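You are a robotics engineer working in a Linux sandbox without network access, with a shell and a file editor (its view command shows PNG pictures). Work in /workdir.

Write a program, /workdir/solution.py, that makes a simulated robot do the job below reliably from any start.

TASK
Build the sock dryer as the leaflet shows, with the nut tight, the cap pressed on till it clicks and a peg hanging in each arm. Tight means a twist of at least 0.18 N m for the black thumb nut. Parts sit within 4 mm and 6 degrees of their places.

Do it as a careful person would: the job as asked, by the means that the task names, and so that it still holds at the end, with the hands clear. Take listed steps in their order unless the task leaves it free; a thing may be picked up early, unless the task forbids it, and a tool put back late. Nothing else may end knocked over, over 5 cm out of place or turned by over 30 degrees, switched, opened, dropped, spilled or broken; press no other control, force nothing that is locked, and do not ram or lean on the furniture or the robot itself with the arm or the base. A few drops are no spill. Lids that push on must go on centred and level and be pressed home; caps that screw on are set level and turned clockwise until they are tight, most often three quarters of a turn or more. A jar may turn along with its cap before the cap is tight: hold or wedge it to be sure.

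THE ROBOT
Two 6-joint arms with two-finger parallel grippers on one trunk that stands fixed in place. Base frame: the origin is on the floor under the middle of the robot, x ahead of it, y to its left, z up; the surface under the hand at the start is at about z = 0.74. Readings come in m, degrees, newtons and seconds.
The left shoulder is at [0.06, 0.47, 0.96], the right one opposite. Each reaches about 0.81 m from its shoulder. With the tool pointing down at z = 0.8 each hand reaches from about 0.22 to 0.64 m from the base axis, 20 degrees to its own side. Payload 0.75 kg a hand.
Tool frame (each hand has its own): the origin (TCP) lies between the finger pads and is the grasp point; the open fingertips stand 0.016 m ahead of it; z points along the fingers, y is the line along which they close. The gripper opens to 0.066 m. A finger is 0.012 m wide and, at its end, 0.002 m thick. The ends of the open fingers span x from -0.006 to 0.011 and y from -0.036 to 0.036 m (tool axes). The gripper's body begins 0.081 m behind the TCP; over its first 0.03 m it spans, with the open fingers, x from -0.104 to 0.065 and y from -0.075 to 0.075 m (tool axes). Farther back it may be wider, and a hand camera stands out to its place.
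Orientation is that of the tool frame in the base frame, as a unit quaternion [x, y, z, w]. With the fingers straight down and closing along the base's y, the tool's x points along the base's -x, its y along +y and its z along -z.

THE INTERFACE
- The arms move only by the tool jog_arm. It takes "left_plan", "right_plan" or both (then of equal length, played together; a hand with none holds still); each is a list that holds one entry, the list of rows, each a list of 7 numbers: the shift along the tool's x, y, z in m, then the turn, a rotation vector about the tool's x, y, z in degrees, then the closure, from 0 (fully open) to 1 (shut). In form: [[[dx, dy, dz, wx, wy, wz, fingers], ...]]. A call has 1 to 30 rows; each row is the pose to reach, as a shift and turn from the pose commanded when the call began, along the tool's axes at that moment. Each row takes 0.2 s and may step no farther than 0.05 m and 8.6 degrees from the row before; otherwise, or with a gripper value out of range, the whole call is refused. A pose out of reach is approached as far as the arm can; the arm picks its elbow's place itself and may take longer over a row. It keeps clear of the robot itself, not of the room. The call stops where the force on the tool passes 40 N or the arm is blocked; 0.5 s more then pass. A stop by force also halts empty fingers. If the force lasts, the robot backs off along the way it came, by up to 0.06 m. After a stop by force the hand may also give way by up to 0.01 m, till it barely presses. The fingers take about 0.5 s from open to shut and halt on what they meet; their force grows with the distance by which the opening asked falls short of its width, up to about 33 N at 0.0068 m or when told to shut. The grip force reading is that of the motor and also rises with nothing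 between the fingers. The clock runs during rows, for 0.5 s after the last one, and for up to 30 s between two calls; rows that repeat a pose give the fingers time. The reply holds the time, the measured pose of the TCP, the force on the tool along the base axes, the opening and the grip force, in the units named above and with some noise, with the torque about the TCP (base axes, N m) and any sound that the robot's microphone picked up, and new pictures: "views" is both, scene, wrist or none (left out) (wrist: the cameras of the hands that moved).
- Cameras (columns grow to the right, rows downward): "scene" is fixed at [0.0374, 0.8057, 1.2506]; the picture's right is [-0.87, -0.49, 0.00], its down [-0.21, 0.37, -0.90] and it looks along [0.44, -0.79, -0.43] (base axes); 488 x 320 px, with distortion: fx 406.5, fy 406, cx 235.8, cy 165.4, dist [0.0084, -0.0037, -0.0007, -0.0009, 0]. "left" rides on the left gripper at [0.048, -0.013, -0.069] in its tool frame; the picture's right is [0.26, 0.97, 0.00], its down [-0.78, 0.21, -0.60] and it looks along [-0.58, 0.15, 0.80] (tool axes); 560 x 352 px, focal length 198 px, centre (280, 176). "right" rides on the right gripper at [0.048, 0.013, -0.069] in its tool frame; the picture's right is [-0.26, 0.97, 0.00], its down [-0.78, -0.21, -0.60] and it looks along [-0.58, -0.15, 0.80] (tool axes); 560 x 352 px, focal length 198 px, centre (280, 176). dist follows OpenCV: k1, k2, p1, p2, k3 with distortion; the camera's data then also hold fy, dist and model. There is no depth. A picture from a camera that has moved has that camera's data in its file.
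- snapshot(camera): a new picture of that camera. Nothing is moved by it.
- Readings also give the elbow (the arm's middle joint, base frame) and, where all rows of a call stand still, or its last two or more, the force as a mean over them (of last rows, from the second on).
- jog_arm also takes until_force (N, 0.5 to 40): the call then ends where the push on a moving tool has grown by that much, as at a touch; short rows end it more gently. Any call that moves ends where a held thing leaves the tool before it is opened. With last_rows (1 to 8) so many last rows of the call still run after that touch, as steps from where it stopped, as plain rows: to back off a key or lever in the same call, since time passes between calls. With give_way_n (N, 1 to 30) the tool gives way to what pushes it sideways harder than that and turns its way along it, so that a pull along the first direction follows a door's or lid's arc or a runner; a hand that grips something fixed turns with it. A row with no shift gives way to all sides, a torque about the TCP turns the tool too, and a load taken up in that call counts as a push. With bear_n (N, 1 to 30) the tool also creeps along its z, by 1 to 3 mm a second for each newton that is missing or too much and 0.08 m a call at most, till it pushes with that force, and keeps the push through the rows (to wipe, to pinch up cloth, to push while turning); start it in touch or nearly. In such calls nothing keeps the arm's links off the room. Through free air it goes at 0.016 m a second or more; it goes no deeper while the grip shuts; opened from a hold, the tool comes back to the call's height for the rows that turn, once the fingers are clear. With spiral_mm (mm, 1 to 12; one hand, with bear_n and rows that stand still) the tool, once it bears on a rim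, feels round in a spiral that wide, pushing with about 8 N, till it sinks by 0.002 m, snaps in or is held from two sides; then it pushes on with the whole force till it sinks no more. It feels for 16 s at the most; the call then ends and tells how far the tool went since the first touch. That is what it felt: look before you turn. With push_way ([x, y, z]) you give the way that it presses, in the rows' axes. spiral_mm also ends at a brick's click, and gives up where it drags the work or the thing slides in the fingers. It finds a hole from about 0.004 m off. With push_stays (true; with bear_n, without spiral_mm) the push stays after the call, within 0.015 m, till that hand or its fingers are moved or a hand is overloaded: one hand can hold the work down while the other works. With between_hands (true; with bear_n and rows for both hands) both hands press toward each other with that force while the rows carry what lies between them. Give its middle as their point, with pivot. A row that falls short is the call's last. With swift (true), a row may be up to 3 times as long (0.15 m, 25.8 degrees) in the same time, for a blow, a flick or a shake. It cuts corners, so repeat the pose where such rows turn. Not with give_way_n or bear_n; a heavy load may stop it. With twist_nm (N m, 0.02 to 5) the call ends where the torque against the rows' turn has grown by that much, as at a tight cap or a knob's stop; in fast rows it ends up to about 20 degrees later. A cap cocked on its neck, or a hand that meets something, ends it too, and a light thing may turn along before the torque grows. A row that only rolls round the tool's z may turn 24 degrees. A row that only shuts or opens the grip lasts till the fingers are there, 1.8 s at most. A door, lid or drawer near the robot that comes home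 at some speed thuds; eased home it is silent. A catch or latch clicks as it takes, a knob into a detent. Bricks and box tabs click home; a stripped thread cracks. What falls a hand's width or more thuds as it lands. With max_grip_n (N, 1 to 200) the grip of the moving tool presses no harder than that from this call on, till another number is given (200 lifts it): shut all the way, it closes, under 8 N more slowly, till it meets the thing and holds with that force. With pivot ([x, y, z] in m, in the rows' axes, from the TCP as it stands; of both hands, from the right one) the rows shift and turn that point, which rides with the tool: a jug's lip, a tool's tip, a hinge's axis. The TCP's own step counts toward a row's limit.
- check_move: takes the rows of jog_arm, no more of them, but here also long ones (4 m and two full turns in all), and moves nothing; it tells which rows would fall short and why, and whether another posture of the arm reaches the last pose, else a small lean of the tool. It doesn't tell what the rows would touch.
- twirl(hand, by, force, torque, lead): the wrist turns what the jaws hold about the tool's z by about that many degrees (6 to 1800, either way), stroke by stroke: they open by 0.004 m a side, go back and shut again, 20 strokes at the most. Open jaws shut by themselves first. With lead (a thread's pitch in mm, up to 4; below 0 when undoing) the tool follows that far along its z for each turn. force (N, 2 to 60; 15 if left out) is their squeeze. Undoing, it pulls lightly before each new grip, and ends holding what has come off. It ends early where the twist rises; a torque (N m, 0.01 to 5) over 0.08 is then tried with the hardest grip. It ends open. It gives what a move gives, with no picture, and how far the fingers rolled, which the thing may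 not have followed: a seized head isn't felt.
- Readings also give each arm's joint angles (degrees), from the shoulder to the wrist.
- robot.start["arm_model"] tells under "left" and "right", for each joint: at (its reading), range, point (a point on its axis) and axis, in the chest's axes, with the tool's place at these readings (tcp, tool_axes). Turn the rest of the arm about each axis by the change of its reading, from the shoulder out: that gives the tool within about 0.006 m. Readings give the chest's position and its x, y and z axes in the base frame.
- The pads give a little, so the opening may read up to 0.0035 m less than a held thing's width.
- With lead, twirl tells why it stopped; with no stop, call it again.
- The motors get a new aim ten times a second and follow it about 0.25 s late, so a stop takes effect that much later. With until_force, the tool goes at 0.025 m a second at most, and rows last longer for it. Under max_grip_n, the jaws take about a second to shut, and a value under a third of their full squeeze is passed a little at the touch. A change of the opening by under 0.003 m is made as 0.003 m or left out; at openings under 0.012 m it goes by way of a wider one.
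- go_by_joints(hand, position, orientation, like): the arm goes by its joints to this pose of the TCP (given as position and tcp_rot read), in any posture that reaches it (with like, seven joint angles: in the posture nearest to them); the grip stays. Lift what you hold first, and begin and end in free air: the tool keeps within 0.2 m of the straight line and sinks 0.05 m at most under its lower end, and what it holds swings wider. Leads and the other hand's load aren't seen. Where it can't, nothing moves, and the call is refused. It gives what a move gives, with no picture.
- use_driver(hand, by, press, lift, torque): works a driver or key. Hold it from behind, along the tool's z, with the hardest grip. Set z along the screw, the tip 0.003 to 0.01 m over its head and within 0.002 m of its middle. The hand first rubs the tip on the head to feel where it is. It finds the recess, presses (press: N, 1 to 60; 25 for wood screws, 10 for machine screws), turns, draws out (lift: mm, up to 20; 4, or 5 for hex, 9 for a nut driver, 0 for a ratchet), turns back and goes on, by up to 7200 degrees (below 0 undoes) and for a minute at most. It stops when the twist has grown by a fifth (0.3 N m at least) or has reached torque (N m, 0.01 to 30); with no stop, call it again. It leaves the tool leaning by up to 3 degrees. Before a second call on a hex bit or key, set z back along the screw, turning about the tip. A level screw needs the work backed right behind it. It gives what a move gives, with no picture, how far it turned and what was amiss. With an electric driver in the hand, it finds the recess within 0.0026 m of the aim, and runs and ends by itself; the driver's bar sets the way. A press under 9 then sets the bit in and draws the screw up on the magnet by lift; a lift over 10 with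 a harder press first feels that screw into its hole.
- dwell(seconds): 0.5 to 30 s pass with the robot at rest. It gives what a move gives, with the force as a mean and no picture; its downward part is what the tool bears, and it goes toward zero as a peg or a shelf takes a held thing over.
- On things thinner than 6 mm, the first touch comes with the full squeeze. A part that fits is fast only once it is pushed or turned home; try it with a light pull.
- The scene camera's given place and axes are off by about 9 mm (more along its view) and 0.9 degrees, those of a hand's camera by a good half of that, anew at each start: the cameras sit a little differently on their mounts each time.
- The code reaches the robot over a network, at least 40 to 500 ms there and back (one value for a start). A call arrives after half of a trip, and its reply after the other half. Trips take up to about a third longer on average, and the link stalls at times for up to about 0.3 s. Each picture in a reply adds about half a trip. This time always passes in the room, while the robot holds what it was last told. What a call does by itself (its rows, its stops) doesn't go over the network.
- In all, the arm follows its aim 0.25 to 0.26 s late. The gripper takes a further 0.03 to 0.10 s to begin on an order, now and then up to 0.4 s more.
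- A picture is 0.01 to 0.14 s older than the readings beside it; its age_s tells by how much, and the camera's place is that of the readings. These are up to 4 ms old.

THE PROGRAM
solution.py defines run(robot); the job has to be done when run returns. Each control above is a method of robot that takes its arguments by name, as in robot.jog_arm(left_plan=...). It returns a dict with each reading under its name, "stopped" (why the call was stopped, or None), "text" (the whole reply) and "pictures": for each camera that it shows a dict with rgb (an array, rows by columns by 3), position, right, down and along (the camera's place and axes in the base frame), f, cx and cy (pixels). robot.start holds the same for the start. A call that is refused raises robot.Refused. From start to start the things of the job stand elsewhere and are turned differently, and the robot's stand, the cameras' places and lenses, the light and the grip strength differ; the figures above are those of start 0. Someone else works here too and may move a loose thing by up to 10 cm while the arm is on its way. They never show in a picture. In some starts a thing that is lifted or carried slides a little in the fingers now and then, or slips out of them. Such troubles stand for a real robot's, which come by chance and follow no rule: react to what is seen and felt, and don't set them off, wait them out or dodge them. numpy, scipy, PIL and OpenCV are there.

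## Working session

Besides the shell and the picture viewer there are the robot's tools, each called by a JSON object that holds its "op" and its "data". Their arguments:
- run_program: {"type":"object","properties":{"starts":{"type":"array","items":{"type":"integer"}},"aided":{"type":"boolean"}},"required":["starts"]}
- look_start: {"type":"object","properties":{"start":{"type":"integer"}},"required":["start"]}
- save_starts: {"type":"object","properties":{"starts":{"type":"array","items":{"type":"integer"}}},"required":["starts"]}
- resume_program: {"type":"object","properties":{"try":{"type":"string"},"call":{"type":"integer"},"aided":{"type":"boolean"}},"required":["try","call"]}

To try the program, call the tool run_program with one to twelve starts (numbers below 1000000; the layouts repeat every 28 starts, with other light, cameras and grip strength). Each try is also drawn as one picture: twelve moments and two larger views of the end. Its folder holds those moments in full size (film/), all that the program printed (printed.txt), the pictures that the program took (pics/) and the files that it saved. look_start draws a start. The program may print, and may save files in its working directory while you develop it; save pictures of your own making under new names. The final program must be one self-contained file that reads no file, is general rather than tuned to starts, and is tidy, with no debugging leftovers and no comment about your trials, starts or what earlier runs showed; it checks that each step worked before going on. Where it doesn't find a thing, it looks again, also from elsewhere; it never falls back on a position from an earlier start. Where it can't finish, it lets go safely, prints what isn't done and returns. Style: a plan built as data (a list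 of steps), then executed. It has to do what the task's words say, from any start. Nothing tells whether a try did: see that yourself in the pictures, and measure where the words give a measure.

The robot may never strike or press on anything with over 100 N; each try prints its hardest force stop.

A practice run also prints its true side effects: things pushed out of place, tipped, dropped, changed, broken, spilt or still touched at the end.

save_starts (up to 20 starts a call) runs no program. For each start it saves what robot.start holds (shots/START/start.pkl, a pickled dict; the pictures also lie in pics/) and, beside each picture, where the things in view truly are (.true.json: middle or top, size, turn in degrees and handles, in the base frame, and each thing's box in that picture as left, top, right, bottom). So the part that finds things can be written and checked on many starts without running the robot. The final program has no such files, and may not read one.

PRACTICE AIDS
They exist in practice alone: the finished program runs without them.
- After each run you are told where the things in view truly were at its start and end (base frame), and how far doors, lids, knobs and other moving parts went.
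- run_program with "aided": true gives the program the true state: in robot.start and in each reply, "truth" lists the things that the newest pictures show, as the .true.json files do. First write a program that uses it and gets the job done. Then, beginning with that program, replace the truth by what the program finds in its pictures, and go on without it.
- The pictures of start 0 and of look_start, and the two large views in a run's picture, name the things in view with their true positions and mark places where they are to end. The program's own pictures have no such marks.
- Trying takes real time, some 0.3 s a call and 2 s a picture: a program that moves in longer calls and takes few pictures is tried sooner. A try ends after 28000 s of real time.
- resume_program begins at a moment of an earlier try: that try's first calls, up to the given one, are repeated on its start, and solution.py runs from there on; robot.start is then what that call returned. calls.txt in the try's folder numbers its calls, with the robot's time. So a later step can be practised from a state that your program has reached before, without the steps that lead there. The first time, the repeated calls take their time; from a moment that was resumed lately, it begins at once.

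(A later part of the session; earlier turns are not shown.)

```bash
cd /workdir; cat src/f_search.py src/j_plan.py; cat dev.py mk.py s7.py
```

```text
# ---------------------------------------------------------------- finding parts

VOXEL = 0.002
ROUND = turn(2, np.arange(0, 360, 10) * DEG)
RANDOM = np.random.default_rng(0)
DEMANDS = (0.74, 0.74, 0.74, 0.64, 0.56)
LOOSE = np.r_[np.full(3, 0.003), np.full(3, 8 * DEG)]
# How parts may lie, as turns about their own x and y, and which poses look nearly alike.
LIES = dict(arm=[(0, 0), (0, 10), (180, 0), (90, -5), (-90, -5), (90, -11), (-90, -11)], sleeve=[(0, 0), (90, 0)], disc=[(0, 0)],
            dish=[(0, 0), (0, 0), (108, 0), (146, 0), (180, 0)], hub=[(0, 0), (0, 0), (90, 0), (180, 0)],
            nut=[(0, 0), (37, 0), (180, 0)], cap=[(0, 0), (90, 0), (180, 0)], peg=[(0, 0), (81, 0), (81, 0), (180, 0)])
TWINS = dict(arm=at(z=0.0096) @ turn(0, np.array([90, 180, 270]) * DEG) @ at(z=-0.0096),
             hub=np.r_[turn(2, np.array([15, 30, 45]) * DEG), turn(0, np.pi) @ turn(2, np.array([0, 15, 30, 45]) * DEG)],
             nut=at(z=0.0062) @ turn(0, [np.pi]), cap=turn(0, [np.pi]), peg=turn(2, [np.pi / 2]))


def ground(points):
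    """The height of table, board, rails or base under points given in the board's frame."""
    x, y = points[..., 0], points[..., 1]
    rails = (abs(abs(x - 0.0421) - 0.026) < 0.004) & (abs(y - 0.29) < 0.135)
    return np.select([rails, np.hypot(x, y) < 0.04, np.hypot(x, y) < BASE_RADIUS, over_board(x, y) > 0], [0.7696, 0.7736, BASE_TOP, BOARD], TABLE)


class Volume:
    """How much each place over a stretch of the table has a colour in all the pictures that show it."""

    def __init__(self, pictures, colour, layout, low, high):
        self.layout, self.low, self.count = layout, low, ((high - low) / VOXEL).astype(int)
        total, weight = np.zeros(self.count[::-1], np.float32), np.full(self.count[::-1], 0.25, np.float32)
        x, y = np.meshgrid(*[low[k] + VOXEL * np.arange(self.count[k]) for k in (0, 1)])
        for picture in pictures:
            camera = inv(layout) @ picture.T
            K = np.array([[picture.f, 0, picture.centre[0]], [0, picture.f, picture.centre[1]], [0, 0, 1]]) @ inv(camera)[:3]
            near = 0.04 / ((x - camera[0, 3]) ** 2 + (y - camera[1, 3]) ** 2 + (BOARD - camera[2, 3]) ** 2)
            near = (near * (K[2, 0] * x + K[2, 1] * y + K[2, 2] * BOARD + K[2, 3] > 0.03)).astype(np.float32)
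            layers = np.dstack([picture.colour(colour) * picture.view, picture.view])
            for k in range(self.count[2]):
                plane = np.c_[K[:, :2] * VOXEL, K @ [*low[:2], low[2] + k * VOXEL, 1]]
                seen = cv2.warpPerspective(layers, plane, self.count[:2], flags=cv2.WARP_INVERSE_MAP | cv2.INTER_LINEAR)
                total[k] += seen[..., 0] * near
                weight[k] += seen[..., 1] * near
        total /= weight
        total *= (x < LEAFLET[0]) | (y > LEAFLET[1])
        self.values = total.T

    def cells(self, points):
        return tuple(np.moveaxis(np.clip((points - self.low) / VOXEL + 0.5, 0, self.count - 1).astype(np.int32), -1, 0))

    def erase(self, thing, fading=0.8):
        for shift in np.array(grid(*[[-0.002, 0, 0.002]] * 3)).T:
            self.values[self.cells(carry(inv(self.layout), thing.points()) + shift)] *= fading

    def guesses(self, kind, count):
        """Poses at which a part rests on the ground, lies within the colour and has none around it."""
        shape = SHAPES[kind]
        share = 1 + 3 * abs(shape.skin[:, 5]) * (kind == 'sleeve')
        skin = RANDOM.choice(shape.skin, min(80, len(share)), replace=False, p=share / share.sum())
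        core, halo = skin[:, :3] - 0.001 * skin[:, 3:], skin[:, :3] + 0.006 * skin[:, 3:]
        halo = halo[depth_in(shape.solids, halo).max(1) < -0.004]
        feet = np.r_[RANDOM.permutation(shape.corners)[:40], skin[:30, :3]]

        def gap(T):
            points = carry(T, feet)
            return (points[..., 2] - ground(points)).min(-1)

        def merit(T):
            if len(T) > 1000:
                return np.concatenate([merit(some) for some in np.array_split(T, 12)])
            lit = 0.15 + np.maximum(T[..., 2, :3] @ skin[:, 3:].T, 0)
            return np.average(self.values[self.cells(carry(T, core))], -1, lit) - 0.7 * self.values[self.cells(carry(T, halo))].mean(-1)

        coarse = self.values[::2, ::2, 4:]
        salient = np.maximum(coarse - 0.8 * uniform_filter(coarse, (23, 23, 1)), 0) ** 3
        spots = np.unravel_index(np.searchsorted(np.cumsum(salient, dtype=float), RANDOM.random(12000) * salient.sum(dtype=float)), salient.shape)
        lies = RANDOM.choice(LIES[kind], 12000) * DEG
        T = turn(2, RANDOM.uniform(0, 2 * np.pi, 12000)) @ turn(1, lies[:, 1]) @ turn(0, lies[:, 0])
        T[:, :3, 3] = self.low + VOXEL * np.transpose(spots) * [2, 2, 1] - (T[:, :3, :3] @ RANDOM.choice(core, 12000)[..., None])[..., 0]
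        T[:, 2, 3] -= gap(T)
        marks = core[:6] if kind == 'arm' else np.zeros((1, 3))
        for keep, size in zip((300, 300, 200, 200, 100, 100, 60, 60, 60, 60), np.geomspace(1, 0.25, 10)):
            T = T[distinct(T, merit(T), marks, keep, 0.006)]
            steps = RANDOM.normal(size=(len(T), 16, 6)) * LOOSE * size * (np.arange(16) > 0)[:, None]
            steps[..., 3:5] *= RANDOM.random((len(T), 16, 1)) < 0.5
            T = T[:, None] @ pose(steps)
            T = T[np.arange(len(T)), (merit(T) - 15 * np.maximum(abs(gap(T)) - 0.002, 0)).argmax(1)]
        T = T[distinct(T, merit(T), marks, count, 0.012)]
        return self.layout @ T[merit(T) > max(0.08, 0.4 * merit(T).max())]


def distinct(poses, merits, marks, count, gap):
    """The best poses that differ by a gap at the marks."""
    order = np.argsort(-merits)[:3000]
    places, kept = carry(poses[order], marks), []
    while len(order) and len(kept) < count:
        kept.append(order[0])
        others = norm(places - places[0]).mean(1) > gap
        order, places = order[others], places[others]
    return kept


def best_views(pictures, thing, count):
    """The pictures that show a thing largest."""
    points = carry(thing.T, thing.shape.corners[::3])
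    size = [(picture.lookup(picture.view, uv) * (depth > 0)).mean() / norm(picture.place - thing.place)
            for picture in pictures for uv, depth in [picture.project(points)]]
    return [pictures[i] for i in np.argsort(size)[::-1][:count] if size[i] > 1]


def likeness(thing, pictures, blinds):
    """The share of a thing's upper faces that shows in its colour."""
    skin, found = thing.skin(), []
    for picture in pictures:
        facing = (skin[:, 5] > 0.5) & ((skin[:, 3:] * unit(picture.place - skin[:, :3])).sum(1) > 0.2)
        points = skin[facing, :3][picture.shows(skin[facing, :3], [thing, *blinds])]
        found += list(picture.lookup(picture.colour(thing.shape.colour), picture.project(points)[0]))
    return np.sum(found) / (len(found) + 3)


def refine(thing, pictures, blinds, rounds=((3, 2, 1.5), (1.5, 1, 1))):
    """Fits a thing's edges to the pictures and rates how well it is seen."""
    for widths in rounds:
        found = fit(pictures, [thing], {thing: widths[0] * LOOSE}, widths, None, blinds=blinds)
    doubt = dict(hub=0.05, dish=0.05, nut=0.04, cap=0.04).get(thing.kind, 0) * (thing.T[2, 2] < -0.5)
    thing.rating = rate(found[thing]) * ramp(likeness(thing, pictures, blinds), -0.2, 0.7) - doubt
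    return thing


def best_twin(thing, pictures, blinds):
    """The best fit among the poses that look like a thing's; a small part may lie any way."""
    while thing.rating > 0.3:
        twins = list(thing.T @ TWINS.get(thing.kind, [EYE]))
        if thing.kind in ('cap', 'nut', 'sleeve') and thing.rating < 0.78:
            twins += [at(*thing.place) @ spin @ turn(0, roll * DEG) for roll, _ in LIES[thing.kind] for spin in ROUND[::3 if roll % 180 else 36]]
        best = max((refine(Thing(thing.kind, twin), pictures, blinds) for twin in twins), key=lambda twin: twin.rating)
        if best.rating < thing.rating + 0.015:
            break
        thing = best
    return thing


def pin(part, pictures, things, play, starts, enough=0.8):
    """Fits a part, with the things that ride on it, from one starting pose after another; the later ones must fit clearly better."""
    group, fits = [part] + [thing for thing in things if part in thing.chain()[1:]], []
    for start, doubt in zip(starts, [0, *np.linspace(0.04, 0.07, len(starts))]):
        part.local = part.home = start
        doubt += 0.06 * (part.base is not None and apart(start, starts[0])[1] > 14 * DEG)
        for widths in ((4, 3, 2), (1.5, 1.5, 1)):
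            found = fit(pictures, group, {part: play}, widths, None, blinds=[thing for thing in things if thing not in group])
        fits.append((rate(*found.values()) - doubt, rate(*found.values()), part.local, start))
        _, part.rating, part.local, part.home = max(fits, key=lambda fit: fit[0])
        if len(fits) >= 4 and part.rating > enough:
            break


def search(kind, pictures, volume, known, count):
    """Up to so many parts of a kind that the pictures show besides the known things."""
    found, rated, demands = [], [], list(DEMANDS)
    while len(found) < count and demands:
        demand = demands.pop(0)
        for T in [*volume.guesses(kind, 3 + 2 * (count - len(found))), *volume.layout @ RACK[:6 * (kind == 'peg' and not rated)]]:
            views = best_views(pictures, Thing(kind, T), 5)
            rated.append(best_twin(refine(Thing(kind, T), views, known + found), views, known + found))
            if rated[-1].rating < 0.5:
                volume.erase(rated[-1], 0.98)
        rated = [thing for thing in rated if thing.rating > min(DEMANDS) and (inv(volume.layout) @ thing.T)[0, 3] > TABLE_EDGE + 0.008]
        for thing in sorted(rated, key=lambda thing: -thing.rating):
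            overlap = max((depth_in(other.solids(), thing.points()).max(1) > -0.002).mean() for other in known + found if other.kind != 'board')
            if thing.rating > demand and overlap < 0.25 and len(found) < count:
                found.append(thing)
                volume.erase(thing)
                demands = list(DEMANDS)
    return found


# ---------------------------------------------------------------- the job

# A seat is a pose on the part that an earlier step (base) has placed, or on the stand. The part slides into it by a depth,
# and the last bit (snap) only under a firm push.
Step = namedtuple('Step', 'name action kind base seat depth snap', defaults=(None, None, None, 0, 0))
ARM_ANGLES = (30, 330, 90, 270, 150, 210)


def on_mast(name, kind, height, yaw=0, snap=0):
    return Step(name, Builder.install, kind, None, at(z=height) @ turn(2, yaw * DEG), MAST_TOP - height - nose(kind)[2], snap)


PLAN = [
    Step('find the parts', lambda builder, step: builder.survey()),
    on_mast('dish', 'dish', 0.790),
    on_mast('lower sleeve', 'sleeve', 0.832),
    on_mast('upper sleeve', 'sleeve', 0.874),
    on_mast('hub', 'hub', 0.9067, yaw=30),
    *[Step(f'arm {k + 1}', Builder.install, 'arm', 'hub', turn(2, (angle - 30) * DEG) @ at(SOCKET - TENON, 0, 0.0086), 0.0176)
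      for k, angle in enumerate(ARM_ANGLES)],
    on_mast('disc', 'disc', 0.9362),
    on_mast('nut', 'nut', 0.957),
    Step('tighten the nut', Builder.tighten, 'nut', 'nut'),
    on_mast('cap', 'cap', 0.9725, snap=0.0015),
    *[Step(f'peg {k + 1}', Builder.install, 'peg', f'arm {k + 1}', at(RING, 0, -0.002), 0.048) for k in range(6)],
]


def attempt(builder, step, tries=12):
    """Carries out a step, beginning again after each setback. Tells whether it was done."""
    for setbacks in range(tries):
        for arm in builder.arms:
            arm.whim = RANDOM.normal(size=(2, 6)) * [[np.pi], [0.12 * min(setbacks, 4)]]
        try:
            builder.recover()
            step.action(builder, step)
            return True
        except Setback as setback:
            print(f'{step.name}: {setback}')
    return False


def clear_hands(builder, step):
    for arm in builder.arms:
        if arm.held:
            builder.set_down(arm)
    for arm in builder.arms:
        builder.park(arm)


def run(robot):
    builder = Builder(robot)
    for index, step in enumerate(PLAN):
        if not attempt(builder, step):
            print('Not done:', ', '.join(step.name for step in PLAN[index:]))
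            break
    else:
        print('The sock dryer is built.')
    if not attempt(builder, Step('clear the hands', clear_hands)):
        print('Not done: clear the hands')


import pickle, time, traceback, os, io, base64
np.set_printoptions(precision=3, suppress=True, linewidth=200)
LOG = None
def say(*a):
    print(*a, file=LOG, flush=True) if LOG else print(*a)
class Rec:
    def __init__(s, robot, n0=0): s.r, s.start, s.Refused, s.log, s.n, s.t = robot, robot.start, robot.Refused, [], n0, 0
    def __getattr__(s, name):
        if name.startswith('__'): raise AttributeError(name)
        def f(**kw):
            r = getattr(s.r, name)(**kw); s.n += 1; s.t = r.get('time_s', s.t)
            s.log.append((s.n, name, kw, {k: ({c: {**p, 'rgb': cv2.imencode('.png', p['rgb'])[1]} for c, p in v.items()} if k == 'pictures' else v) for k, v in r.items()}))
            if r.get('stopped'): say('   STOP', s.n, name, r['stopped'])
            for k in r:
                if 'heard' in k or 'reach' in k: say('   NOTE', s.n, k, r[k])
            return r
        return f
def fmt(T): return np.round(six(T) / [.001, .001, .001, DEG, DEG, DEG], 1)
def overlay(p, things, free, sc=2):
    im = cv2.resize(np.clip(p.tones[..., ::-1], 0, 255).astype(np.uint8), None, fx=sc, fy=sc, interpolation=cv2.INTER_CUBIC)
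    for t in things:
        for u in p.project(carry(t.T, p.outline(t, things)[:, :3]))[0]:
            cv2.circle(im, tuple(np.round((u + .5) * sc - .5).astype(int)), 1, (0, 0, 255) if t is free else (0, 255, 0), -1)
    return im
def wrap_method(cls, name):
    def deco(f):
        old = getattr(cls, name); setattr(cls, name, lambda self, *a, **k: f(old, self, *a, **k))
    return deco
@wrap_method(Workplace, 'sight')
def _(old, self, pictures, part=None, *a, **k):
    T, S, t = part and part.T, self.stand.T, time.time()
    with open(f's{self.robot.n:04d}.pkl', 'wb') as f: Pk(f).dump(((self, part, a, [p.n for p in pictures]), self.robot.n))
    old(self, pictures, part, *a, **k)
    say('   sight', self.robot.n, f'{part.kind} {part.rating:.2f} {fmt(inv(T) @ part.T)}' if part else '', f'stand {self.stand.rating:.2f}', fmt(inv(self.layout) @ self.stand.T)[[0, 1, 5]],
        *[f'{p.arm.side[0]} {1000 * apart(p.T, p.home)[0]:.1f}' for p in pictures], f'{time.time() - t:.1f}s')
    things = list(dict.fromkeys([*self.things(), *[part] * bool(part)]))
    cv2.imwrite(f'o{self.robot.n:04d}.jpg', np.hstack([overlay(p, things, part) for p in pictures[:2]]), [cv2.IMWRITE_JPEG_QUALITY, 75])
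@wrap_method(Picture, '__init__')
def _(old, self, arm, data): old(self, arm, data); self.n = arm.robot.n
@wrap_method(Workplace, 'gather')
def _(old, self, pictures, kinds):
    with open(f'g{self.robot.n:04d}.pkl', 'wb') as f: Pk(f).dump(((self, list(kinds), [(p.n, p.T) for p in pictures]), self.robot.n))
    n = len(self.loose); old(self, pictures, kinds)
    say('   gather', self.robot.n, len(pictures), *[f'{t.kind}:{t.rating:.2f}' + (f'@{np.round(t.place, 3)} up {t.T[2, 2]:.1f}' if len(kinds) == 1 else '') for t in self.loose[n:]], 'missing', [k for k in COUNTS if self.missing(k)])
@wrap_method(Chooser, 'from_table')
def _(old, self, space, parts, **k):
    t = time.time(); c = old(self, space, parts, **k)
    if c: say(f'   pick {time.time() - t:.1f}s', c.arm.side, k, 'skew', round(apart(c.aim, c.grasp)[1] / DEG), 'w', c.width, round(c.opening, 3), 'part', np.round(c.part.place, 3), 'pad', np.round(carry(c.aim, PAD[None])[0], 3), 'z', np.round(c.arm.tool(c.q)[:3, 2], 2), 'q', np.round(c.q / DEG))
    return c
@wrap_method(Chooser, 'from_hand')
def _(old, self, arm):
    t = time.time(); c = old(self, arm)
    say(f'   from_hand {time.time() - t:.1f}s', arm.side, c and (c[0], (np.round(c[1][0] / DEG), np.round(c[1][1][2, 3], 3)) if not c[0] else (np.round(carry(c[1][0], PAD[None])[0], 3), c[1][1])))
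    return c
@wrap_method(Arm, 'take')
def _(old, self, part, aim, grasp, width):
    m = fmt(inv(self.T) @ aim); r = old(self, part, aim, grasp, width); say('   take', self.robot.n, self.side, r, width, self.width, m); return r
@wrap_method(Builder, 'rub')
def _(old, self, arm, goal, radius):
    a = offset(arm.held, goal)[0]; old(self, arm, goal, radius); say('   rub', self.robot.n, round(radius * 1000, 1), np.round(1000 * a, 1), np.round(1000 * offset(arm.held, goal)[0], 1))
@wrap_method(Builder, 'lower')
def _(old, self, arm, goal, *a):
    s = offset(arm.held, goal)[0]; r = old(self, arm, goal, *a); say('   lower', self.robot.n, r, np.round(1000 * s, 1), np.round(1000 * offset(arm.held, goal)[0], 1)); return r
@wrap_method(Builder, 'accept')
def _(old, self, step, part, goal):
    s, l = offset(part, goal); r = old(self, step, part, goal); say('   accept', r, np.round(1000 * s, 1), round(l / DEG, 1), round(part.rating, 2)); return r
class Pk(pickle.Pickler):
    def persistent_id(s, o):
        if isinstance(o, Rec): return ('robot',)
        if isinstance(o, Shape): return ('shape', next(k for k, v in SHAPES.items() if v is o))
        if isinstance(o, type) and globals().get(o.__name__) is o and o.__name__ in ('Builder', 'Arm', 'Thing', 'Body'): return ('class', o.__name__)
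def checkpoint(b, name):
    with open(f'ck_{name}.pkl', 'wb') as f: Pk(f).dump((b, b.robot.n))
    say('CK', name, 'call', b.robot.n, 't', round(b.robot.t), time.strftime('%H:%M:%S'))
def restore(data, rec):
    u = pickle.Unpickler(io.BytesIO(data)); u.persistent_load = lambda i: rec if i[0] == 'robot' else SHAPES[i[1]] if i[0] == 'shape' else globals()[i[1]]
    b, rec.n = u.load()
    for a in b.arms: a.__dict__.setdefault('whim', np.zeros((2, 6))); a.__dict__.setdefault('anchored', True)
    return b
_print = print
def steps(b, first=0, last=99):
    for i, step in list(enumerate(PLAN))[first:last]:
        ok = attempt(b, step)
        checkpoint(b, f'{i:02d}')
        if not ok:
            print('FAILED', i, step.name)
            if i < 13: break
            attempt(b, Step('clear', clear_hands), 3)
    else: print('DONE', round(b.robot.t))
    attempt(b, Step('clear', clear_hands))
def run(robot):
    global LOG, print
    LOG = open('trace.txt', 'w')
    def print(*a, **k):
        _print(*a, **k)
        if 'file' not in k: _print('>>', rec.n, *a, file=LOG, flush=True)
    rec = Rec(robot)
    try:
        b = restore(base64.b64decode(RESUME), rec) if RESUME else Builder(rec)
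        if RESUME: [a.read(robot.start) for a in b.arms]
        script(b)
    except Exception:
        print(traceback.format_exc(-4)[-1200:])
    pickle.dump((rec.log, robot.start), open('log.pkl', 'wb'))
def DEBUG(b, arm, done, twist):
    r = b.robot.log[-1][3]
    say('   wind', b.robot.n, done, round(twist, 2), arm.torque, arm.force, arm.width, arm.other.force, [(t['centre'], t['yaw']) for t in r.get('truth', []) if 'nut' in t['name'] or 'hub' in t['name']])
import sys,glob,base64
src=''.join(open(f).read() for f in sorted(glob.glob('src/[a-k]_*.py')))
res=base64.b64encode(open(sys.argv[2],'rb').read()).decode() if len(sys.argv)>2 else ''
open('solution.py','w').write(src+open('dev.py').read()+f'\nRESUME={res!r}\n'+open(sys.argv[1]).read())
compile(open('solution.py').read(),'solution.py','exec')
def script(b): steps(b)
```

```bash
cd /workdir; cat src/g_plan.py
```

```text
# ---------------------------------------------------------------- planning

EITHER_WAY = np.r_[ROUND, ROUND @ turn(0, np.pi)]
SYMMETRY = dict(dish=ROUND, sleeve=EITHER_WAY, hub=ROUND[::6], arm=ROUND[:1], disc=EITHER_WAY, nut=ROUND, cap=ROUND, peg=ROUND[::18])
HANDOVER_COST, STOPOVER_COST = 3, 20
PICK_LIFT, RELEASE_ROOM, RING_WIDTH = 0.06, 0.009, 0.0264
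ALOFT = at(z=2)
JOINT_SPREAD = np.array([0.6, 0.5, 0.7, 1, 1, 1])
Pick = namedtuple('Pick', 'part arm q aim grasp width opening')


def tool_at(place, heading, tilt, roll):
    """The tool with its pads at a place, tilted from straight down towards a heading (degrees)."""
    return place @ turn(2, heading * DEG) @ turn(1, -tilt * DEG) @ DOWN @ turn(2, roll * DEG) @ at(*-PAD)


def opening(width, room=0.016):
    return np.minimum(width + room, OPEN)


def backed(tool, distance=0.05):
    """The tool drawn back from a grasp, along its fingers and a little upwards."""
    return tool @ at(*distance * unit(np.array([0.3 * tool[2, 0], 0, -1])))


@cache
def grasps(kind):
    """The ways to hold a part: the tool's pose in the part's frame, the width held, and a cost."""
    def family(width, cost, xs, zs, headings, tilts, frame=EYE):
        x, z, heading, tilt, roll = grid(xs, zs, headings, tilts, [0, 180])
        return tool_at(at(x, 0, z) @ frame, heading, tilt, roll), np.full(len(x), width), cost(x, z, abs(tilt)) + 0 * x

    upper, every = np.arange(0, 91, 10), np.arange(0, 181, 10)
    if kind == 'arm':
        sets = [family(0.0092, lambda x, z, tilt: 12 * (x + 0.04) + tilt / 150, [-0.04, -0.02, 0, 0.015], [0.01], [0], np.arange(-165, 181, 15)),
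                family(RING_WIDTH, lambda x, z, tilt: 2, [RING], [0.012], [135, 155, 180, 205, 225], np.arange(15, 76, 15)),
                *[family(0.0129, lambda x, z, tilt: 10 * (x + 0.04) + 100 * rise + tilt / 150, xs, [0.0096], [0], np.arange(-60, 61, 15),
                         turn(0, side * DEG) @ at(z=rise)) for side in (90, -90) for xs, rise in (([-0.025, -0.005, 0.015], 0), ([RING], 0.009))]]
    elif kind == 'peg':
        sets = [family(0.022, lambda x, z, tilt: tilt / 200, [0], [0.027], np.arange(0, 180, 30), np.arange(0, 106, 15)),
                family(0.0072, lambda x, z, tilt: 0.5, [0], [0.009, 0.004], [0], np.arange(60, 136, 15))]
    else:
        width, middle, heights, headings, tilts = dict(
            dish=(0.0254, 0.008, [0.008, 0.014], [0], every), sleeve=(0.026, 0, [-0.01, 0, 0.008, 0.014], [0], upper),
            hub=(0.058, 0, [0, 0.006], [0, 15, 30, 45], every), disc=(0.0542, 0, [0.0015, 0.003, 0.0045], [0], upper),
            nut=(0.0312, 0.003, [0.003, 0.005], [0], every), cap=(0.017, -0.002, [-0.002, 0.001], [0], every))[kind]
        sets = [family(width, lambda x, z, tilt: abs(z - middle) / np.ptp(SHAPES[kind].corners[:, 2]) * 2 + tilt / 200, [0], heights, headings, tilts)]
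    tools, widths, costs = map(np.concatenate, zip(*sets))
    part = Space(EYE, [Thing(kind, ALOFT).points()])
    clear = [part.hand_gap(ALOFT @ tool, width + 0.006) > 0.001 and part.hand_gap(ALOFT @ tool @ at(z=-0.015), opening(width)) > 0.002
             for tool, width in zip(tools, widths)]
    return tools[clear], widths[clear], costs[clear]


def cheapest(bounds, price, patience=10 ** 6):
    """The cheapest choice, given what each costs at least and a function that gives a choice's cost and result."""
    best = np.inf, None
    for index in zip(*np.unravel_index(np.argsort(bounds, axis=None)[:patience], np.shape(bounds))):
        if not bounds[index] < best[0] - 0.1:
            break
        best = min(best, price(*index), key=lambda choice: choice[0])
    return best


def shortest(lengths):
    """The shortest way from the first node of a graph to the second, or None."""
    before, way = dijkstra(lengths, indices=1, return_predecessors=True)[1], [0]
    while way[-1] >= 0 and way[-1] != 1:
        way.append(before[way[-1]])
    return way if way[-1] == 1 else None


def ease(arm, tools):
    """The better posture for each tool pose, and how awkward it is; the arm's whim varies that, so that a failed choice isn't repeated."""
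    q = np.nan_to_num(arm.postures(tools))
    margin = (np.minimum(q - LOW, HIGH - q) * [1, 4, 1, 1, 1, 1]).min(-1)
    cost = (2 * ramp(q[..., 2], 55 * DEG, 22 * DEG) ** 2 + 2 * ramp(abs(q[..., 4]), 28 * DEG, 8 * DEG) + ramp(margin, 25 * DEG, 5 * DEG)
            + 0.1 * abs(q[..., 3]) + 0.03 * abs(q[..., 5]) + np.sin(4 * q + arm.whim[0]) @ arm.whim[1])
    over_table = (tools[..., 2, :3] @ PALM.corners.T).min(-1) + tools[..., 2, 3] > TABLE
    cost = np.where((margin > 5 * DEG) & (q[..., 2] > 22 * DEG) & (abs(q[..., 4]) > 8 * DEG) & over_table, cost, np.inf)
    return np.where((cost[0] <= cost[1])[..., None], q[0], q[1]), cost.min(0)


class Space:
    """Obstacles as points over the table."""

    def __init__(self, layout, points):
        self.layout, self.to_board, self.points = layout, inv(layout), np.concatenate(points).astype(np.float32)
        self.tall = self.points[self.points[:, 2] > 0.8][::3]

    def plus(self, *points):
        return Space(self.layout, [self.points, *points])

    def without(self, thing):
        return Space(self.layout, [self.points[depth_in(thing.solids(), self.points).max(1) < -0.001]])

    def hand_gap(self, tool, width, load=None):
        """How far a hand, and a part that rides on it, stay from the obstacles. The fingertips may graze the table."""
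        local = carry(inv(tool).astype(np.float32), self.points)
        local = local[(abs(local - np.float32([-0.01, 0, -0.07])) < np.float32([0.14, 0.14, 0.2])).all(1)]
        gaps = [PALM.distance(local) - 0.003, FINGER.distance(np.c_[local[:, 0], abs(local[:, 1]) - width / 2, local[:, 2]])]
        tips = FINGER.corners + [0, width / 2, -0.003]
        corners = [tips, tips * [1, -1, 1], PALM.corners * 1.03]
        if load:
            gaps.append(load.shape.distance(carry(inv(load.local), local)))
            corners.append(carry(load.local, load.shape.corners))
        corners = carry(self.to_board @ tool, np.concatenate(corners))
        return min(*gaps, (corners[:, 2] - np.where(over_board(*corners.T[:2]) > -0.004, BOARD, TABLE)).min())

    def gap(self, arm, path, width, load=None, enough=0.0):
        """The least gap of hand and forearm along a path; ends early under enough."""
        least = ROOM
        for _, fore, tool in zip(*arm.frames(np.atleast_2d(path))):
            local = carry(inv(fore), self.tall)
            local[:, 0] -= np.clip(local[:, 0], 0, FOREARM)
            least = min(least, self.hand_gap(tool, width, load), norm(local).min(initial=1) - 0.05)
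            if least < enough:
                break
        return least

    def stroke(self, arm, q, tools, width):
        """What it costs to take the tool from a posture through some poses (inf: it can't be done)."""
        line = [arm.tool(q)]
        if self.hand_gap(line[0], width) < 0.001:
            return np.inf
        for T in tools:
            line += list(blend(line[-1], T, int(apart(line[-1], T)[0] / 0.015) + 1))
        costs = ease(arm, np.array(line))[1]
        if costs.max() == np.inf or (path := arm.trace(line, q)) is None:
            return np.inf
        gap = self.gap(arm, path, width, enough=0.001)
        return costs.max() - costs[0] + 1.5 * ramp(gap, 0.007, 0.001) ** 2 if gap >= 0.001 else np.inf

    def stopovers(self, arm, q):
        """Postures by which an arm may get away from a tight one: back, away from the mast, towards the shoulder, and up."""
        tool, stops = arm.tool(q), [q]
        ways = [backed(tool, 1)[:3, 3] - tool[:3, 3]] + [unit(way * [1, 1, 0]) for way in (tool[:3, 3] - self.layout[:3, 3], arm.shoulder[:3, 3] - tool[:3, 3])]
        for way, distance in product(ways, (0.07, 0.15)):
            if (path := arm.trace(blend(tool, at(*way * distance) @ tool, 6), q)) is not None:
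                stops.append(path[-1])
        return stops[1:] + [stop - [0, lift * DEG, 0, 0, 0, 0] for stop, lift in [(q, 8), *product(stops, [20])]]

    def route(self, arm, goal):
        """Postures that lead the arm to a goal, with its load over the table and as much room round it as can be had."""
        ends = [self.gap(arm, q, arm.width, arm.held, -1) - 0.002 for q in (arm.q, goal)]
        front = min(max(0.2, self.layout[0, 3] - 0.2 if arm.held else 0), arm.place[0], arm.tool(goal)[0, 3]) - 0.01

        @cache
        def free(a, b, room):
            path = arm.between([stops[a], stops[b]], 0.015)
            tools = arm.tool(path)
            near = [ends[k] + 0.25 * np.maximum(apart(tools, arm.tool(stops[k]))[0] - 0.03, 0) for k in (0, 1)]
            needs = np.minimum(np.minimum(*near), room)
            return tools[:, 0, 3].min() > front and all(self.gap(arm, path[i], arm.width, arm.held) >= needs[i] for i in RANDOM.permutation(len(path)))

        stops, seeds = [arm.q, goal], [arm.q, goal, *arm.trail, *self.stopovers(arm, arm.q), *self.stopovers(arm, goal)]
        samples = seeds[2:] + [arm.q + (goal - arm.q) * RANDOM.random() + RANDOM.normal(size=6) * spread * JOINT_SPREAD - [0, 0.2, 0, 0, 0, 0]
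                               for spread in np.linspace(0.1, 0.7, 70)]
        for room in (0.02, 0.012, 0.007):
            stops += [q for q in np.clip(samples, LOW + [0.1, 0.1, 0.4, 0.1, 0.1, 0.1], HIGH - 0.02)
                      if arm.tool(q)[0, 3] > front and self.gap(arm, q, arm.width, arm.held) > min(room, min(ends) + 0.008)]
            lengths = norm((np.array(stops)[:, None] - stops) * [1, 1, 1, 0.4, 0.4, 0.2]) + 0.1
            while (way := shortest(lengths)):
                blocked = next((pair for pair in zip(way, way[1:]) if not free(*sorted(pair), room)), None)
                if not blocked:
                    return [stops[i] for i in way[1:]]
                lengths[blocked] = lengths[blocked[::-1]] = np.inf
            samples = RANDOM.choice(seeds, 50) + RANDOM.normal(size=(50, 6)) * 0.2 * JOINT_SPREAD
        raise Blocked(f'no free way for the {arm.side} arm')


class Reach:
    """For each grasp (rows), the best of some tool poses (columns) for an arm to come to, open at and rise from."""

    def __init__(self, space, arm, tools, extra_costs, openings, lift, can_shut=lambda k, tool: True):
        self.space, self.arm, self.tools, self.lift, self.can_shut = space, arm, tools, lift, can_shut
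        self.q, costs = ease(arm, tools)
        self.costs, self.openings = costs + extra_costs, np.broadcast_to(openings, costs.shape)
        self.bounds = self.costs.min(1)
        self.best = cache(lambda k: cheapest(self.costs[k], lambda s: self.price(k, s)))

    def price(self, k, s):
        q, tool = self.q[k, s], self.tools[k, s]
        cost = self.costs[k, s] + self.space.stroke(self.arm, q, [backed(tool)], self.openings[k, s])
        if cost == np.inf or not self.can_shut(k, tool):
            return np.inf, s
        return cost + self.space.stroke(self.arm, q, [at(z=self.lift) @ tool], self.openings[k, s]), s


def hand_points(tool, width):
    return np.concatenate([thing.points()[::2 if thing.kind == 'palm' else 1] for thing in hand_at(tool, width)])


def passing_cost(first, first_width, second, second_width):
    """How well two hands get along on one part (inf: they would touch)."""
    gap = ROOM
    for a, a_width, b, b_width in ((first, first_width, second, second_width), (second, second_width, first, first_width)):
        if gap > 0.003:
            space = Space(EYE, [hand_points(ALOFT @ a, a_width)])
            gap = min(gap, *[space.hand_gap(ALOFT @ b @ at(z=-back), width) for back, width in ((0, b_width), (0, opening(b_width)), (0.025, opening(b_width)))])
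    return HANDOVER_COST + 1.5 * ramp(gap, 0.012, 0.003) + ramp(first[:3, 2] @ second[:3, 2], 0, 0.8) if gap > 0.003 else np.inf


class Chooser:
    """Chooses the hands and grasps that bring a part to its seat, which it enters from some height (lift) above."""

    def __init__(self, space, arms, kind, seat, lift):
        self.space, self.arms, self.kind, self.lift = space, arms, kind, lift
        self.tools, self.widths, self.costs = grasps(kind)
        self.turns = SYMMETRY[kind][::max(1, len(SYMMETRY[kind]) // 12)]
        # A peg may face any way, and be let go a little above its seat.
        variants = np.concatenate([at(z=z) @ ROUND[::2] for z in (0, 0.006, 0.014, 0.02)]) if kind == 'peg' else SYMMETRY[kind]
        self.goals, self.goal_costs = seat @ variants, 40 * variants[:, 2, 3]
        self.ends = cache(lambda arm: self.reach_goals(arm, self.tools, self.widths))

    def reach_goals(self, arm, tools, widths):
        return Reach(self.space, arm, self.goals @ tools[:, None], self.goal_costs, opening(widths[:, None], RELEASE_ROOM), self.lift)

    def reach_part(self, space, arm, part, daring):
        """A long part that lies flat may be taken askew: it turns as the fingers shut. Daring picks vary more and leave less room."""
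        lies = self.kind == 'arm' or abs(part.T[2, 2]) < 0.9
        turns, rest = np.arange(len(SYMMETRY[self.kind])), space.without(part)
        index, skew = grid(turns[::3 if lies and len(turns) > 6 else 1], [0, -15, 15, -30, 30] if lies and self.kind != 'hub' else [0])
        sway, room = EYE, 0.011 if self.kind == 'peg' else 0.016
        if daring:
            index, skew, room = RANDOM.choice(index, 400), RANDOM.uniform(-55, 55, 400) * skew.any(), RANDOM.uniform(0.007, 0.016, 400)
            sway = about(PAD, pose(RANDOM.uniform([-0.004, 0, -0.004, 0, -0.17, 0], [0.004, 0, 0.001, 0, 0.17, 0], (400, 6))))
        holds = SYMMETRY[self.kind][index] @ self.tools[:, None] @ sway
        tools = about((part.T @ holds @ [*PAD, 1])[..., :3], turn(2, skew * DEG)) @ part.T @ holds
        by_ring = (self.widths == RING_WIDTH)[:, None]
        holds = np.where(by_ring[..., None, None], inv(part.T) @ tools, holds)
        costs = np.where(abs(skew) > np.where(by_ring, 15, np.where(abs(tools[..., 2, 1]) < 0.5, 90, 0)), np.inf, abs(skew) / 12)
        return holds, Reach(space, arm, tools, costs, opening(self.widths[:, None], room + 0.0007 * abs(skew)), PICK_LIFT,
                            lambda k, tool: rest.hand_gap(tool, self.widths[k]) > 0.001)

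    def end(self, arm, k):
        return self.ends(arm).best(k)[0] + self.costs[k]

    @cache
    def least_end(self, arm):
        return cheapest(self.ends(arm).bounds + self.costs, lambda k: (self.end(arm, k), k))[0]

    def onward(self, arm, grasp, width, passes):
        """Cost and choice of the other hand's grasp, for a part to be passed on once or twice."""
        tools = self.turns[None] @ self.tools[:, None]
        facing = HANDOVER_COST + ramp(tools[..., :3, 2] @ grasp[:3, 2], 0, 0.8)
        facing[norm(tools[..., :3, 3] - 0.02 * tools[..., :3, 2] - grasp[:3, 3] + 0.02 * grasp[:3, 2]) < 0.03] = np.inf
        if passes == 1:
            rest, bounds = lambda k, s: self.end(arm.other, k), self.ends(arm.other).bounds + self.costs
        else:
            rest = lambda k, s: self.onward(arm.other, tools[k, s], self.widths[k], 1)[0] + self.costs[k] / 2
            bounds = self.costs / 2 + HANDOVER_COST + self.least_end(arm) + 0.5

        def price(k, s):
            if passes == 1 and rest(k, s) == np.inf:
                return np.inf, None
            cost = passing_cost(grasp, width, tools[k, s], self.widths[k])
            return cost + (rest(k, s) if cost < np.inf else 0), (tools[k, s], self.widths[k])
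        return cheapest(facing + bounds[:, None], price, 12 if passes == 2 else 10 ** 6)

    def from_table(self, space, parts, daring=False):
        """The best pick among some parts, or None. As a last resort a part is picked only to be set down elsewhere."""
        starts = [(part, arm, *self.reach_part(space, arm, part, daring)) for part in parts for arm in self.arms]
        bounds = [[reach.bounds + rest for rest in (self.ends(arm).bounds + self.costs, self.costs / 2 + HANDOVER_COST + self.least_end(arm.other) + 0.5,
                                                    self.costs / 2 + 2 * HANDOVER_COST + self.least_end(arm) + 1, self.costs + STOPOVER_COST)]
                  for _, arm, _, reach in starts]

        def price(i, passes, k):
            part, arm, holds, reach = starts[i]
            cost, s = reach.best(k)
            if cost == np.inf:
                return cost, None
            if passes in (1, 2):
                cost += self.onward(arm, self.tools[k], self.widths[k], passes)[0] + self.costs[k] / 2
            else:
                cost += self.costs[k] + STOPOVER_COST if passes else self.end(arm, k)
            return cost, Pick(part, arm, reach.q[k, s], inv(part.T) @ reach.tools[k, s], holds[k, s], self.widths[k], reach.openings[k, s])
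        return cheapest(np.array(bounds), price)[1]

    def from_hand(self, arm):
        """What to do with a held part: no passes with posture and goal, or some with the next grasp and width; or None."""
        def price(passes):
            if passes:
                cost, choice = self.onward(arm, inv(arm.held.local), arm.grip, passes)
                return cost, (passes, choice)
            reach = self.reach_goals(arm, inv(arm.held.local)[None], np.array([arm.grip]))
            cost, s = reach.best(0)
            return cost, (0, (reach.q[0, s], self.goals[s]))
        return cheapest(np.arange(3) * (HANDOVER_COST + 1.0), price)[1]


def meeting(space, giver, grasp, width):
    """Postures at which one hand offers its part and the other takes it with a grasp, low over the table and with the cameras looking down."""
    count, taker = 8000, giver.other
    poses = space.layout @ at(*RANDOM.uniform([-0.19, -0.25, 0.84], [0, 0.3, 1.1], (count, 3)).T)
    poses[:, :3, :3] = Rotation.random(count, random_state=RANDOM).as_matrix()
    tools = poses @ inv(giver.held.local), poses @ grasp
    (first, first_cost), (second, second_cost) = ease(giver, tools[0]), ease(taker, tools[1])
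    costs = first_cost + second_cost + 4 * poses[:, 2, 3] + (tools[0] @ giver.mount)[:, 2, 2] / 2 + (tools[1] @ taker.mount)[:, 2, 2]

    def price(i):
        cost = costs[i]
        for arm, q, wide in ((giver, first[i], giver.grip), (taker, second[i], width)):
            if min(space.gap(arm, q, OPEN, arm.held), arm.tool(q)[0, 3] - 0.2) < 0.022:
                return np.inf, None
            cost += space.stroke(arm, q, [arm.tool(q) @ at(z=-0.06)], OPEN)
        forearms = [carry(arm.frames(q)[1], np.linspace([0, 0, 0], [FOREARM, 0, 0], 8)) for arm, q in ((giver, first[i]), (taker, second[i]))]
        return cost if norm(forearms[0][:, None] - forearms[1]).min() > 0.16 else np.inf, (first[i], second[i])
    return cheapest(costs, price)[1]


def spare_place(space, arm):
    """A posture at which the hand holds its part just over a free bit of the board, upright and in both hands' reach if it can; or None."""
    count = 8000
    x, y, heading, tilt, roll = RANDOM.uniform([-0.15, -0.38, 0, 0, 0], [0.08, 0.38, 360, 55, 360], (count, 5)).T
    tools = tool_at(space.layout @ at(x, y), heading, tilt, roll)
    load = carry(arm.held.local, arm.held.shape.corners)
    tips = FINGER.corners + [0, opening(arm.grip) / 2, 0]
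    lowest = [(tools[:, 2, :3] @ points.T).min(1) for points in (load, tips, tips * [1, -1, 1], PALM.corners)]
    tools[:, 2, 3] = BOARD + 0.005 - np.min(lowest, 0)
    q, costs = ease(arm, tools)
    costs += 100 * (lowest[0] - np.min(lowest, 0)) - 3 * (tools @ arm.held.local)[:, 2, 2]
    costs += 15 * np.maximum(norm(tools[:, :2, 3] - arm.other.shoulder[:2, 3]) - 0.55, 0)

    def price(i):
        room = norm(space.points[:, :2] - (tools[i] @ arm.held.local)[:2, 3]).min() - norm(arm.held.shape.corners).max()
        if room < 0.02:
            return np.inf, None
        return costs[i] + ramp(room, 0.06, 0.02) + space.stroke(arm, q[i], [at(z=0.05) @ tools[i]], opening(arm.grip)), q[i]
    return cheapest(costs, price)[1]


def viewpoint(space, arm, spot, blinds, distance, elevation, unlike=()):
    """A posture from which the arm's camera sees a spot well, and what the other hand holds, from another side than the given places; or None."""
    count, load = 6000, [arm.other.held] * bool(arm.other.held)
    heading, rise = RANDOM.uniform(0, 2 * np.pi, count), elevation * DEG + RANDOM.normal(size=count) * 12 * DEG
    away = distance * RANDOM.uniform(0.95, 1.6, count) ** 2
    aim = turn(2, RANDOM.uniform(0, 2 * np.pi, count)) @ turn(1, RANDOM.uniform(-25, 25, count) * DEG) @ turn(0, RANDOM.uniform(-29, -20, count) * DEG)
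    cameras = at(*spot) @ turn(2, heading) @ turn(1, -rise - np.pi / 2) @ at(z=-away) @ aim
    q, cost = ease(arm, cameras @ inv(arm.mount))
    cost = 0.5 * cost + 1.5 * away / distance + abs(rise - elevation * DEG) * 1.5 + 0.1 * abs(q - arm.q).sum(1) + 0.5 * cameras[:, 2, 2]
    for place in unlike:
        cost += 2 * (unit(cameras[:, :3, 3] - spot) @ unit(place - spot)) ** 2

    def price(i):
        if arm.tool(q[i])[0, 3] < 0.2 or space.gap(arm, q[i], OPEN) < 0.02:
            return np.inf, None
        sights = [(spot + ring(0.008, 0.002, 8), blinds + load)] + [(carry(part.T, part.shape.corners), blinds) for part in load]
        return cost[i] + 4 * sum(hidden(points, cameras[i, :3, 3], things, 0).mean() for points, things in sights), q[i]
    return cheapest(cost, price, 1500)[1]


def swings(space, arm, nut):
    """Cost and choice (headings, tilt, roll) of a clockwise swing of the hand round the nut."""
    start, span, tilt, roll = grid(np.arange(0, 360, 10), [110, 90, 70, 50, 30], np.arange(20, 91, 10), [0, 180])
    headings = start[:, None] - span[:, None] * np.linspace(0, 1, 9)
    tools = tool_at(at(*nut), headings, tilt[:, None], roll[:, None])
    q, costs = ease(arm, tools)
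    costs = costs.max(1) + 150 / span + tilt / 50

    def price(i):
        path = arm.trace(tools[i], q[i, 0])
        if path is None or space.gap(arm, path, 0.046) < 0.002:
            return np.inf, None
        return costs[i] + space.stroke(arm, q[i, 0], [backed(tools[i, 0])], 0.046), (path, headings[i], tilt[i], roll[i])
    return cheapest(costs, price)


def bracing(space, arm, stand):
    """Cost and posture for pressing the shut fingers on the rim of the stand's base."""
    side, heading, tilt, roll = grid(np.arange(0, 360, 15), np.arange(0, 360, 15), np.arange(20, 66, 5), [0, 180])
    tools = tool_at(stand @ turn(2, side * DEG) @ at(0.061, 0, BASE_TOP + 0.014), heading - side, tilt, roll)
    tools[:, :3, 3] -= 0.005 * tools[:, :3, 2]
    q, costs = ease(arm, tools)
    costs += tilt / 40
    return cheapest(costs, lambda i: (costs[i] + space.stroke(arm, q[i], [backed(tools[i])], 0.004), q[i]))
```

```bash
cd /workdir; cat src/h_work.py
```

```text
# ---------------------------------------------------------------- the workplace

COUNTS = dict(dish=1, hub=1, disc=1, arm=6, sleeve=2, nut=1, cap=1, peg=6)
HOME = (0.30, 0.35, 1.06, 0, 0, 0)
# Poses to look from, for the left hand: place, heading, tilt and roll. The right hand mirrors them.
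OVERVIEWS = [(0.33, 0.27, 1.06, 0, 0, 0), (0.40, 0.16, 1.06, -40, 10, 0), (0.42, 0.36, 1.06, -80, 25, 0),
             (0.50, 0.25, 1.06, -20, 20, -150), (0.42, 0.2, 1.06, 60, 10, 0)]
# Places on and round the board to look at from near by.
PATCHES = [(-0.13, 0.22), (-0.13, 0.42), (0.02, 0.45), (0.03, 0.3), (0.15, 0.35), (0.15, 0.2), (0.02, 0.17), (-0.05, 0.33),
           (-0.12, -0.12), (-0.13, -0.35), (0.0, -0.38), (0.13, -0.38), (0.13, -0.2), (0.0, -0.18)]
OUTSKIRTS = [(-0.15, 0.05), (0.13, 0.05), (0.22, 0.25), (0.2, 0.48), (0.0, 0.55), (-0.17, 0.52),
             (-0.17, -0.5), (0.0, -0.52), (0.15, -0.48), (0.12, -0.06), (-0.15, -0.05)]
STAND_PLAY = np.array([0.0015, 0.0015, 1e-4, 1e-3, 1e-3, 1.5 * DEG])
# How loosely parts sit: the point where they bear, millimetres and degrees.
SLACK = dict(hub=(EYE, (0.3, 0.3, 0.7), (0.5, 0.5, 2)), arm=(at(TENON, 0, -0.003), (0.4, 0.4, 0.7), (3, 2, 2)), peg=(at(z=0.018), (1, 1, 1), (3, 3, 20)))


def keep_outs():
    """Walls before the leaflet and before the things at the table's end, in the board's frame."""
    y, z = grid(np.arange(-0.6, LEAFLET[1], 0.012), np.arange(0, 0.26, 0.012))
    x, h = grid(np.arange(-0.22, 0.5, 0.012), np.arange(0, 0.16, 0.012))
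    return np.r_[np.c_[LEAFLET[0] + 0.25 * z + 0.2 * np.maximum(y + 0.15, 0), y, TABLE + z], np.c_[x, 0.62 + 0.2 * h, TABLE + h]]


def trunk():
    """The front and the top of the platform that the robot's arms stand on, and their feet."""
    y, way = grid(np.arange(-0.6, 0.601, 0.015), np.arange(-0.105, 0.1, 0.015))
    feet = [ring(0.07, z, 24, 0.06, side) for z in np.arange(0.86, 1.01, 0.015) for side in (-0.47, 0.47)]
    return np.concatenate([np.c_[0.155 - np.maximum(way, 0), y, 0.845 + np.minimum(way, 0)], *feet])


def resting_play(part):
    return spread(part, at(*part.place), (3, 3, 0.7), (1.2, 1.2, 5))


def gripped_play(arm):
    return spread(arm.held, arm.T @ at(*PAD), (2.5, 0.8, 2.5), (1.5, 5, 1.5))


def seated_play(part):
    bearing, millimetres, degrees = SLACK.get(part.kind, (EYE, (0.3, 0.3, 0.8), (0.7, 0.7, 1)))
    return spread(part, part.T @ bearing, millimetres, degrees)


class Workplace:
    """What is known of the table, and the means to look at it and to get about."""

    def __init__(self, robot):
        self.robot = robot
        self.arms = left, right = Arm(robot, 'left'), Arm(robot, 'right')
        left.other, right.other = right, left
        self.layout = self.board = self.stand = self.vanished = None
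        self.loose, self.placed = [], {}

    def things(self):
        return [self.board, self.stand, *self.placed.values(), *self.loose]

    def missing(self, kind):
        return COUNTS[kind] - sum(thing.kind == kind for thing in self.things() + [arm.held for arm in self.arms if arm.held])

    def space(self, arm=None, brushed=()):
        """The obstacles; for an arm that moves now, the other arm is one too. Things that may be brushed count as a little smaller."""
        points = [thing.points(0.003 * (thing in brushed)) for thing in self.things()] + [carry(self.layout, keep_outs()), trunk()]
        return Space(self.layout, points + ([arm.other.points(arm.other.q)] if arm else []))

    def travel(self, arm, q):
        if q is None:
            raise Setback(f'the {arm.side} arm has no place to go')
        way = self.space(arm).route(arm, q) if self.stand else [q]
        arm.drift, arm.way_out, arm.trail, arm.bias = EYE, None, [arm.q, *way], np.clip(arm.bias, -0.4 * DEG, 0.4 * DEG)
        arm.go(way)
        if not arm.anchored:
            arm.command = None

    def travel_near(self, arm, q, tool):
        """Goes to a tool pose from which a straight way leads to a posture."""
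        self.travel(arm, arm.line(q, [tool])[-1])

    def posture(self, arm, x, y, z, heading, tilt, roll):
        q, cost = ease(arm, tool_at(at(x, y * arm.way, z), heading * arm.way, tilt, roll * arm.way))
        return q if cost < np.inf else None

    def go_home(self, arm):
        home = self.posture(arm, *HOME)
        if abs(arm.q - home).max() > 8 * DEG:
            self.travel(arm, home)

    def park(self, arm):
        """Takes an arm out of the way; where it is hemmed in, the other one goes first."""
        try:
            self.go_home(arm)
        except Blocked:
            self.go_home(arm.other)
            self.go_home(arm)

    def open_up(self, arm):
        """Opens an empty hand as wide as there is room for, to clear its camera's view."""
        if not arm.held and arm.width < OPEN - 0.003 and self.space(arm).hand_gap(arm.T, OPEN) > 0.004:
            arm.fingers(OPEN)

    def snap(self, *arms):
        arms[0].call('dwell', seconds=0.5)
        return [Picture(arm, self.robot.snapshot(camera=arm.side)['pictures'][arm.side]) for arm in arms]

    def view(self, arm, spot, distance, elevation, unlike=(), obstacles=()):
        """Moves a hand to where its camera sees a spot. Tells whether there is such a place."""
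        blinds = self.things() + hand_at(arm.other.T, arm.other.width)
        q = viewpoint(self.space(arm).plus(*obstacles), arm, spot, blinds, distance, elevation, unlike)
        if q is not None:
            self.travel(arm, q)
            self.open_up(arm)
        return q is not None

    def tour(self, spots):
        """Pictures of places on the board, each from another side than the one before."""
        pictures = []
        for spot in carry(self.layout, np.array([(x, y, 0.77) for x, y in spots])):
            arm = self.arms[int(spot[1] < self.layout[1, 3])]
            self.park(arm.other)
            if self.view(arm, spot, 0.19, 70, [picture.place for picture in pictures[-1:]]):
                pictures += self.snap(arm)
        return pictures

    def sight(self, pictures, part=None, play=None, starts=None):
        """Fits new pictures to the known things and the dryer to the pictures; then a part, from some starting poses."""
        holding = [picture for picture in pictures if picture.arm.held]
        for picture in holding:
            picture.arm.held.ride(picture)
        self.stand.home = self.stand.local
        marks = [thing for thing in self.things() if thing is not part]
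        free = {self.stand: STAND_PLAY} | {thing: seated_play(thing) for thing in self.placed.values() if thing is not part}
        found = fit(pictures, marks, free, (4, 3, 2, 1.5, 1), 2 * CAMERA_PLAY, blinds=[part] * bool(part))
        dryer = [found[thing] for thing in free]
        if rate(*dryer) < 0.45 and np.sum(dryer, 0)[1] > 100:
            self.find_stand(pictures)
            fit(pictures, marks, free, (2, 1.5, 1), 2 * CAMERA_PLAY, blinds=[part] * bool(part))
        if part:
            strays = pose(RANDOM.normal(size=(30, 6)) @ play.T * np.linspace(0.5, 4, 30)[:, None])
            pin(part, pictures, marks, play, part.local @ np.array([EYE, *TWINS.get(part.kind, []), *strays]) if starts is None else starts)
            marks, free[part] = [*marks, part], play
        for thing, counts in fit(pictures, marks, free, (1.5, 1, 1)).items():
            thing.rating = rate(counts)
        calibrate(pictures)
        for picture in pictures:
            if abs(picture.arm.q - picture.q).max() < 0.5 * DEG:
                picture.arm.drift = picture.T @ inv(picture.arm.camera(picture.q)) @ picture.arm.drift
        for picture in holding:
            picture.arm.held.ride(picture.arm)

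    def find_stand(self, pictures):
        """Looks for the stand round its last known pose; it is taken to have moved only if it fits much better there."""
        before = self.stand.home
        for thing in [*pictures, *self.placed.values()]:
            thing.local = thing.home
        pin(self.stand, pictures, self.things(), 2 * STAND_PLAY, [before])
        rating, strays = self.stand.rating, pose(RANDOM.normal(size=(60, 6)) * [1, 1, 0, 0, 0, 15] * np.linspace(0.003, 0.015, 60)[:, None])
        places = before @ at(*grid(*[np.arange(-0.11, 0.111, 0.004)] * 2))
        darkest = best_on_wood(pictures, places, np.r_[ring(BASE_RADIUS - 0.006, BASE_TOP), ring(BASE_RADIUS + 0.012, BOARD)], np.repeat([-1, 1], 36))
        pin(self.stand, pictures, self.things(), 2 * STAND_PLAY, [*before @ strays, *darkest @ strays[:20]], 0.65)
        self.stand.local = self.stand.home = self.stand.local if self.stand.rating > rating + 0.15 else before

    def survey(self):
        """Finds the board, calibrates both arms on it and finds the parts."""
        pictures, self.stand = [], None
        for arm in self.arms:
            arm.go([arm.q - [0, 2 * max(0.01, 1.06 - arm.place[2]), 0, 0, 0, 0]])
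        for arm in self.arms:
            self.park(arm.other)
            for view in OVERVIEWS:
                if (q := self.posture(arm, *view)) is not None:
                    self.travel(arm, q)
                    pictures += self.snap(arm)
        self.layout = find_board(pictures)
        align(pictures, self.layout, 40)
        self.board, self.stand = Thing('board', self.layout), Thing('mast', self.layout)
        self.loose = [Thing('peg', slot) for slot in self.layout @ RACK]
        pictures += self.tour(PATCHES)
        align(pictures, self.layout, 7)
        for _ in range(2):
            self.gather(pictures, COUNTS)
            fit(pictures, self.things(), {thing: LOOSE for thing in self.loose}, (1.5, 1, 1), 2 * CAMERA_PLAY)
            for picture in pictures:
                picture.arm.sightings.clear()
                fit([picture], self.things(), widths=(1, 1), play=3 * CAMERA_PLAY)
            calibrate(pictures)

    def gather(self, pictures, kinds):
        """Searches the pictures for the parts that are missing."""
        for picture in pictures:
            picture.view = picture.clear(self.things())
        for kind in filter(self.missing, kinds):
            volume = Volume(pictures, SHAPES[kind].colour, self.layout, np.array([-0.26, -0.62, TABLE - 0.002]), np.array([0.32, 0.6, 0.81]))
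            for thing in self.things()[1:]:
                volume.erase(thing)
            self.loose += search(kind, pictures, volume, self.things(), self.missing(kind))

    def look_for(self, kind):
        """Looks for missing parts: round the place where one vanished, then, if none is at hand, all over."""
        tours, pictures = [PATCHES, OUTSKIRTS], []
        if self.vanished:
            tours.insert(0, carry(inv(self.layout), self.vanished.place + ring(0.05, 0, 4))[:, :2])
        for spots in tours:
            if spots is tours[0] and self.vanished or not any(part.kind == kind for part in self.loose):
                new = self.tour(spots)
                for picture in new:
                    self.sight([picture])
                pictures += new
                self.gather(pictures, [kind])
        self.vanished = None
```

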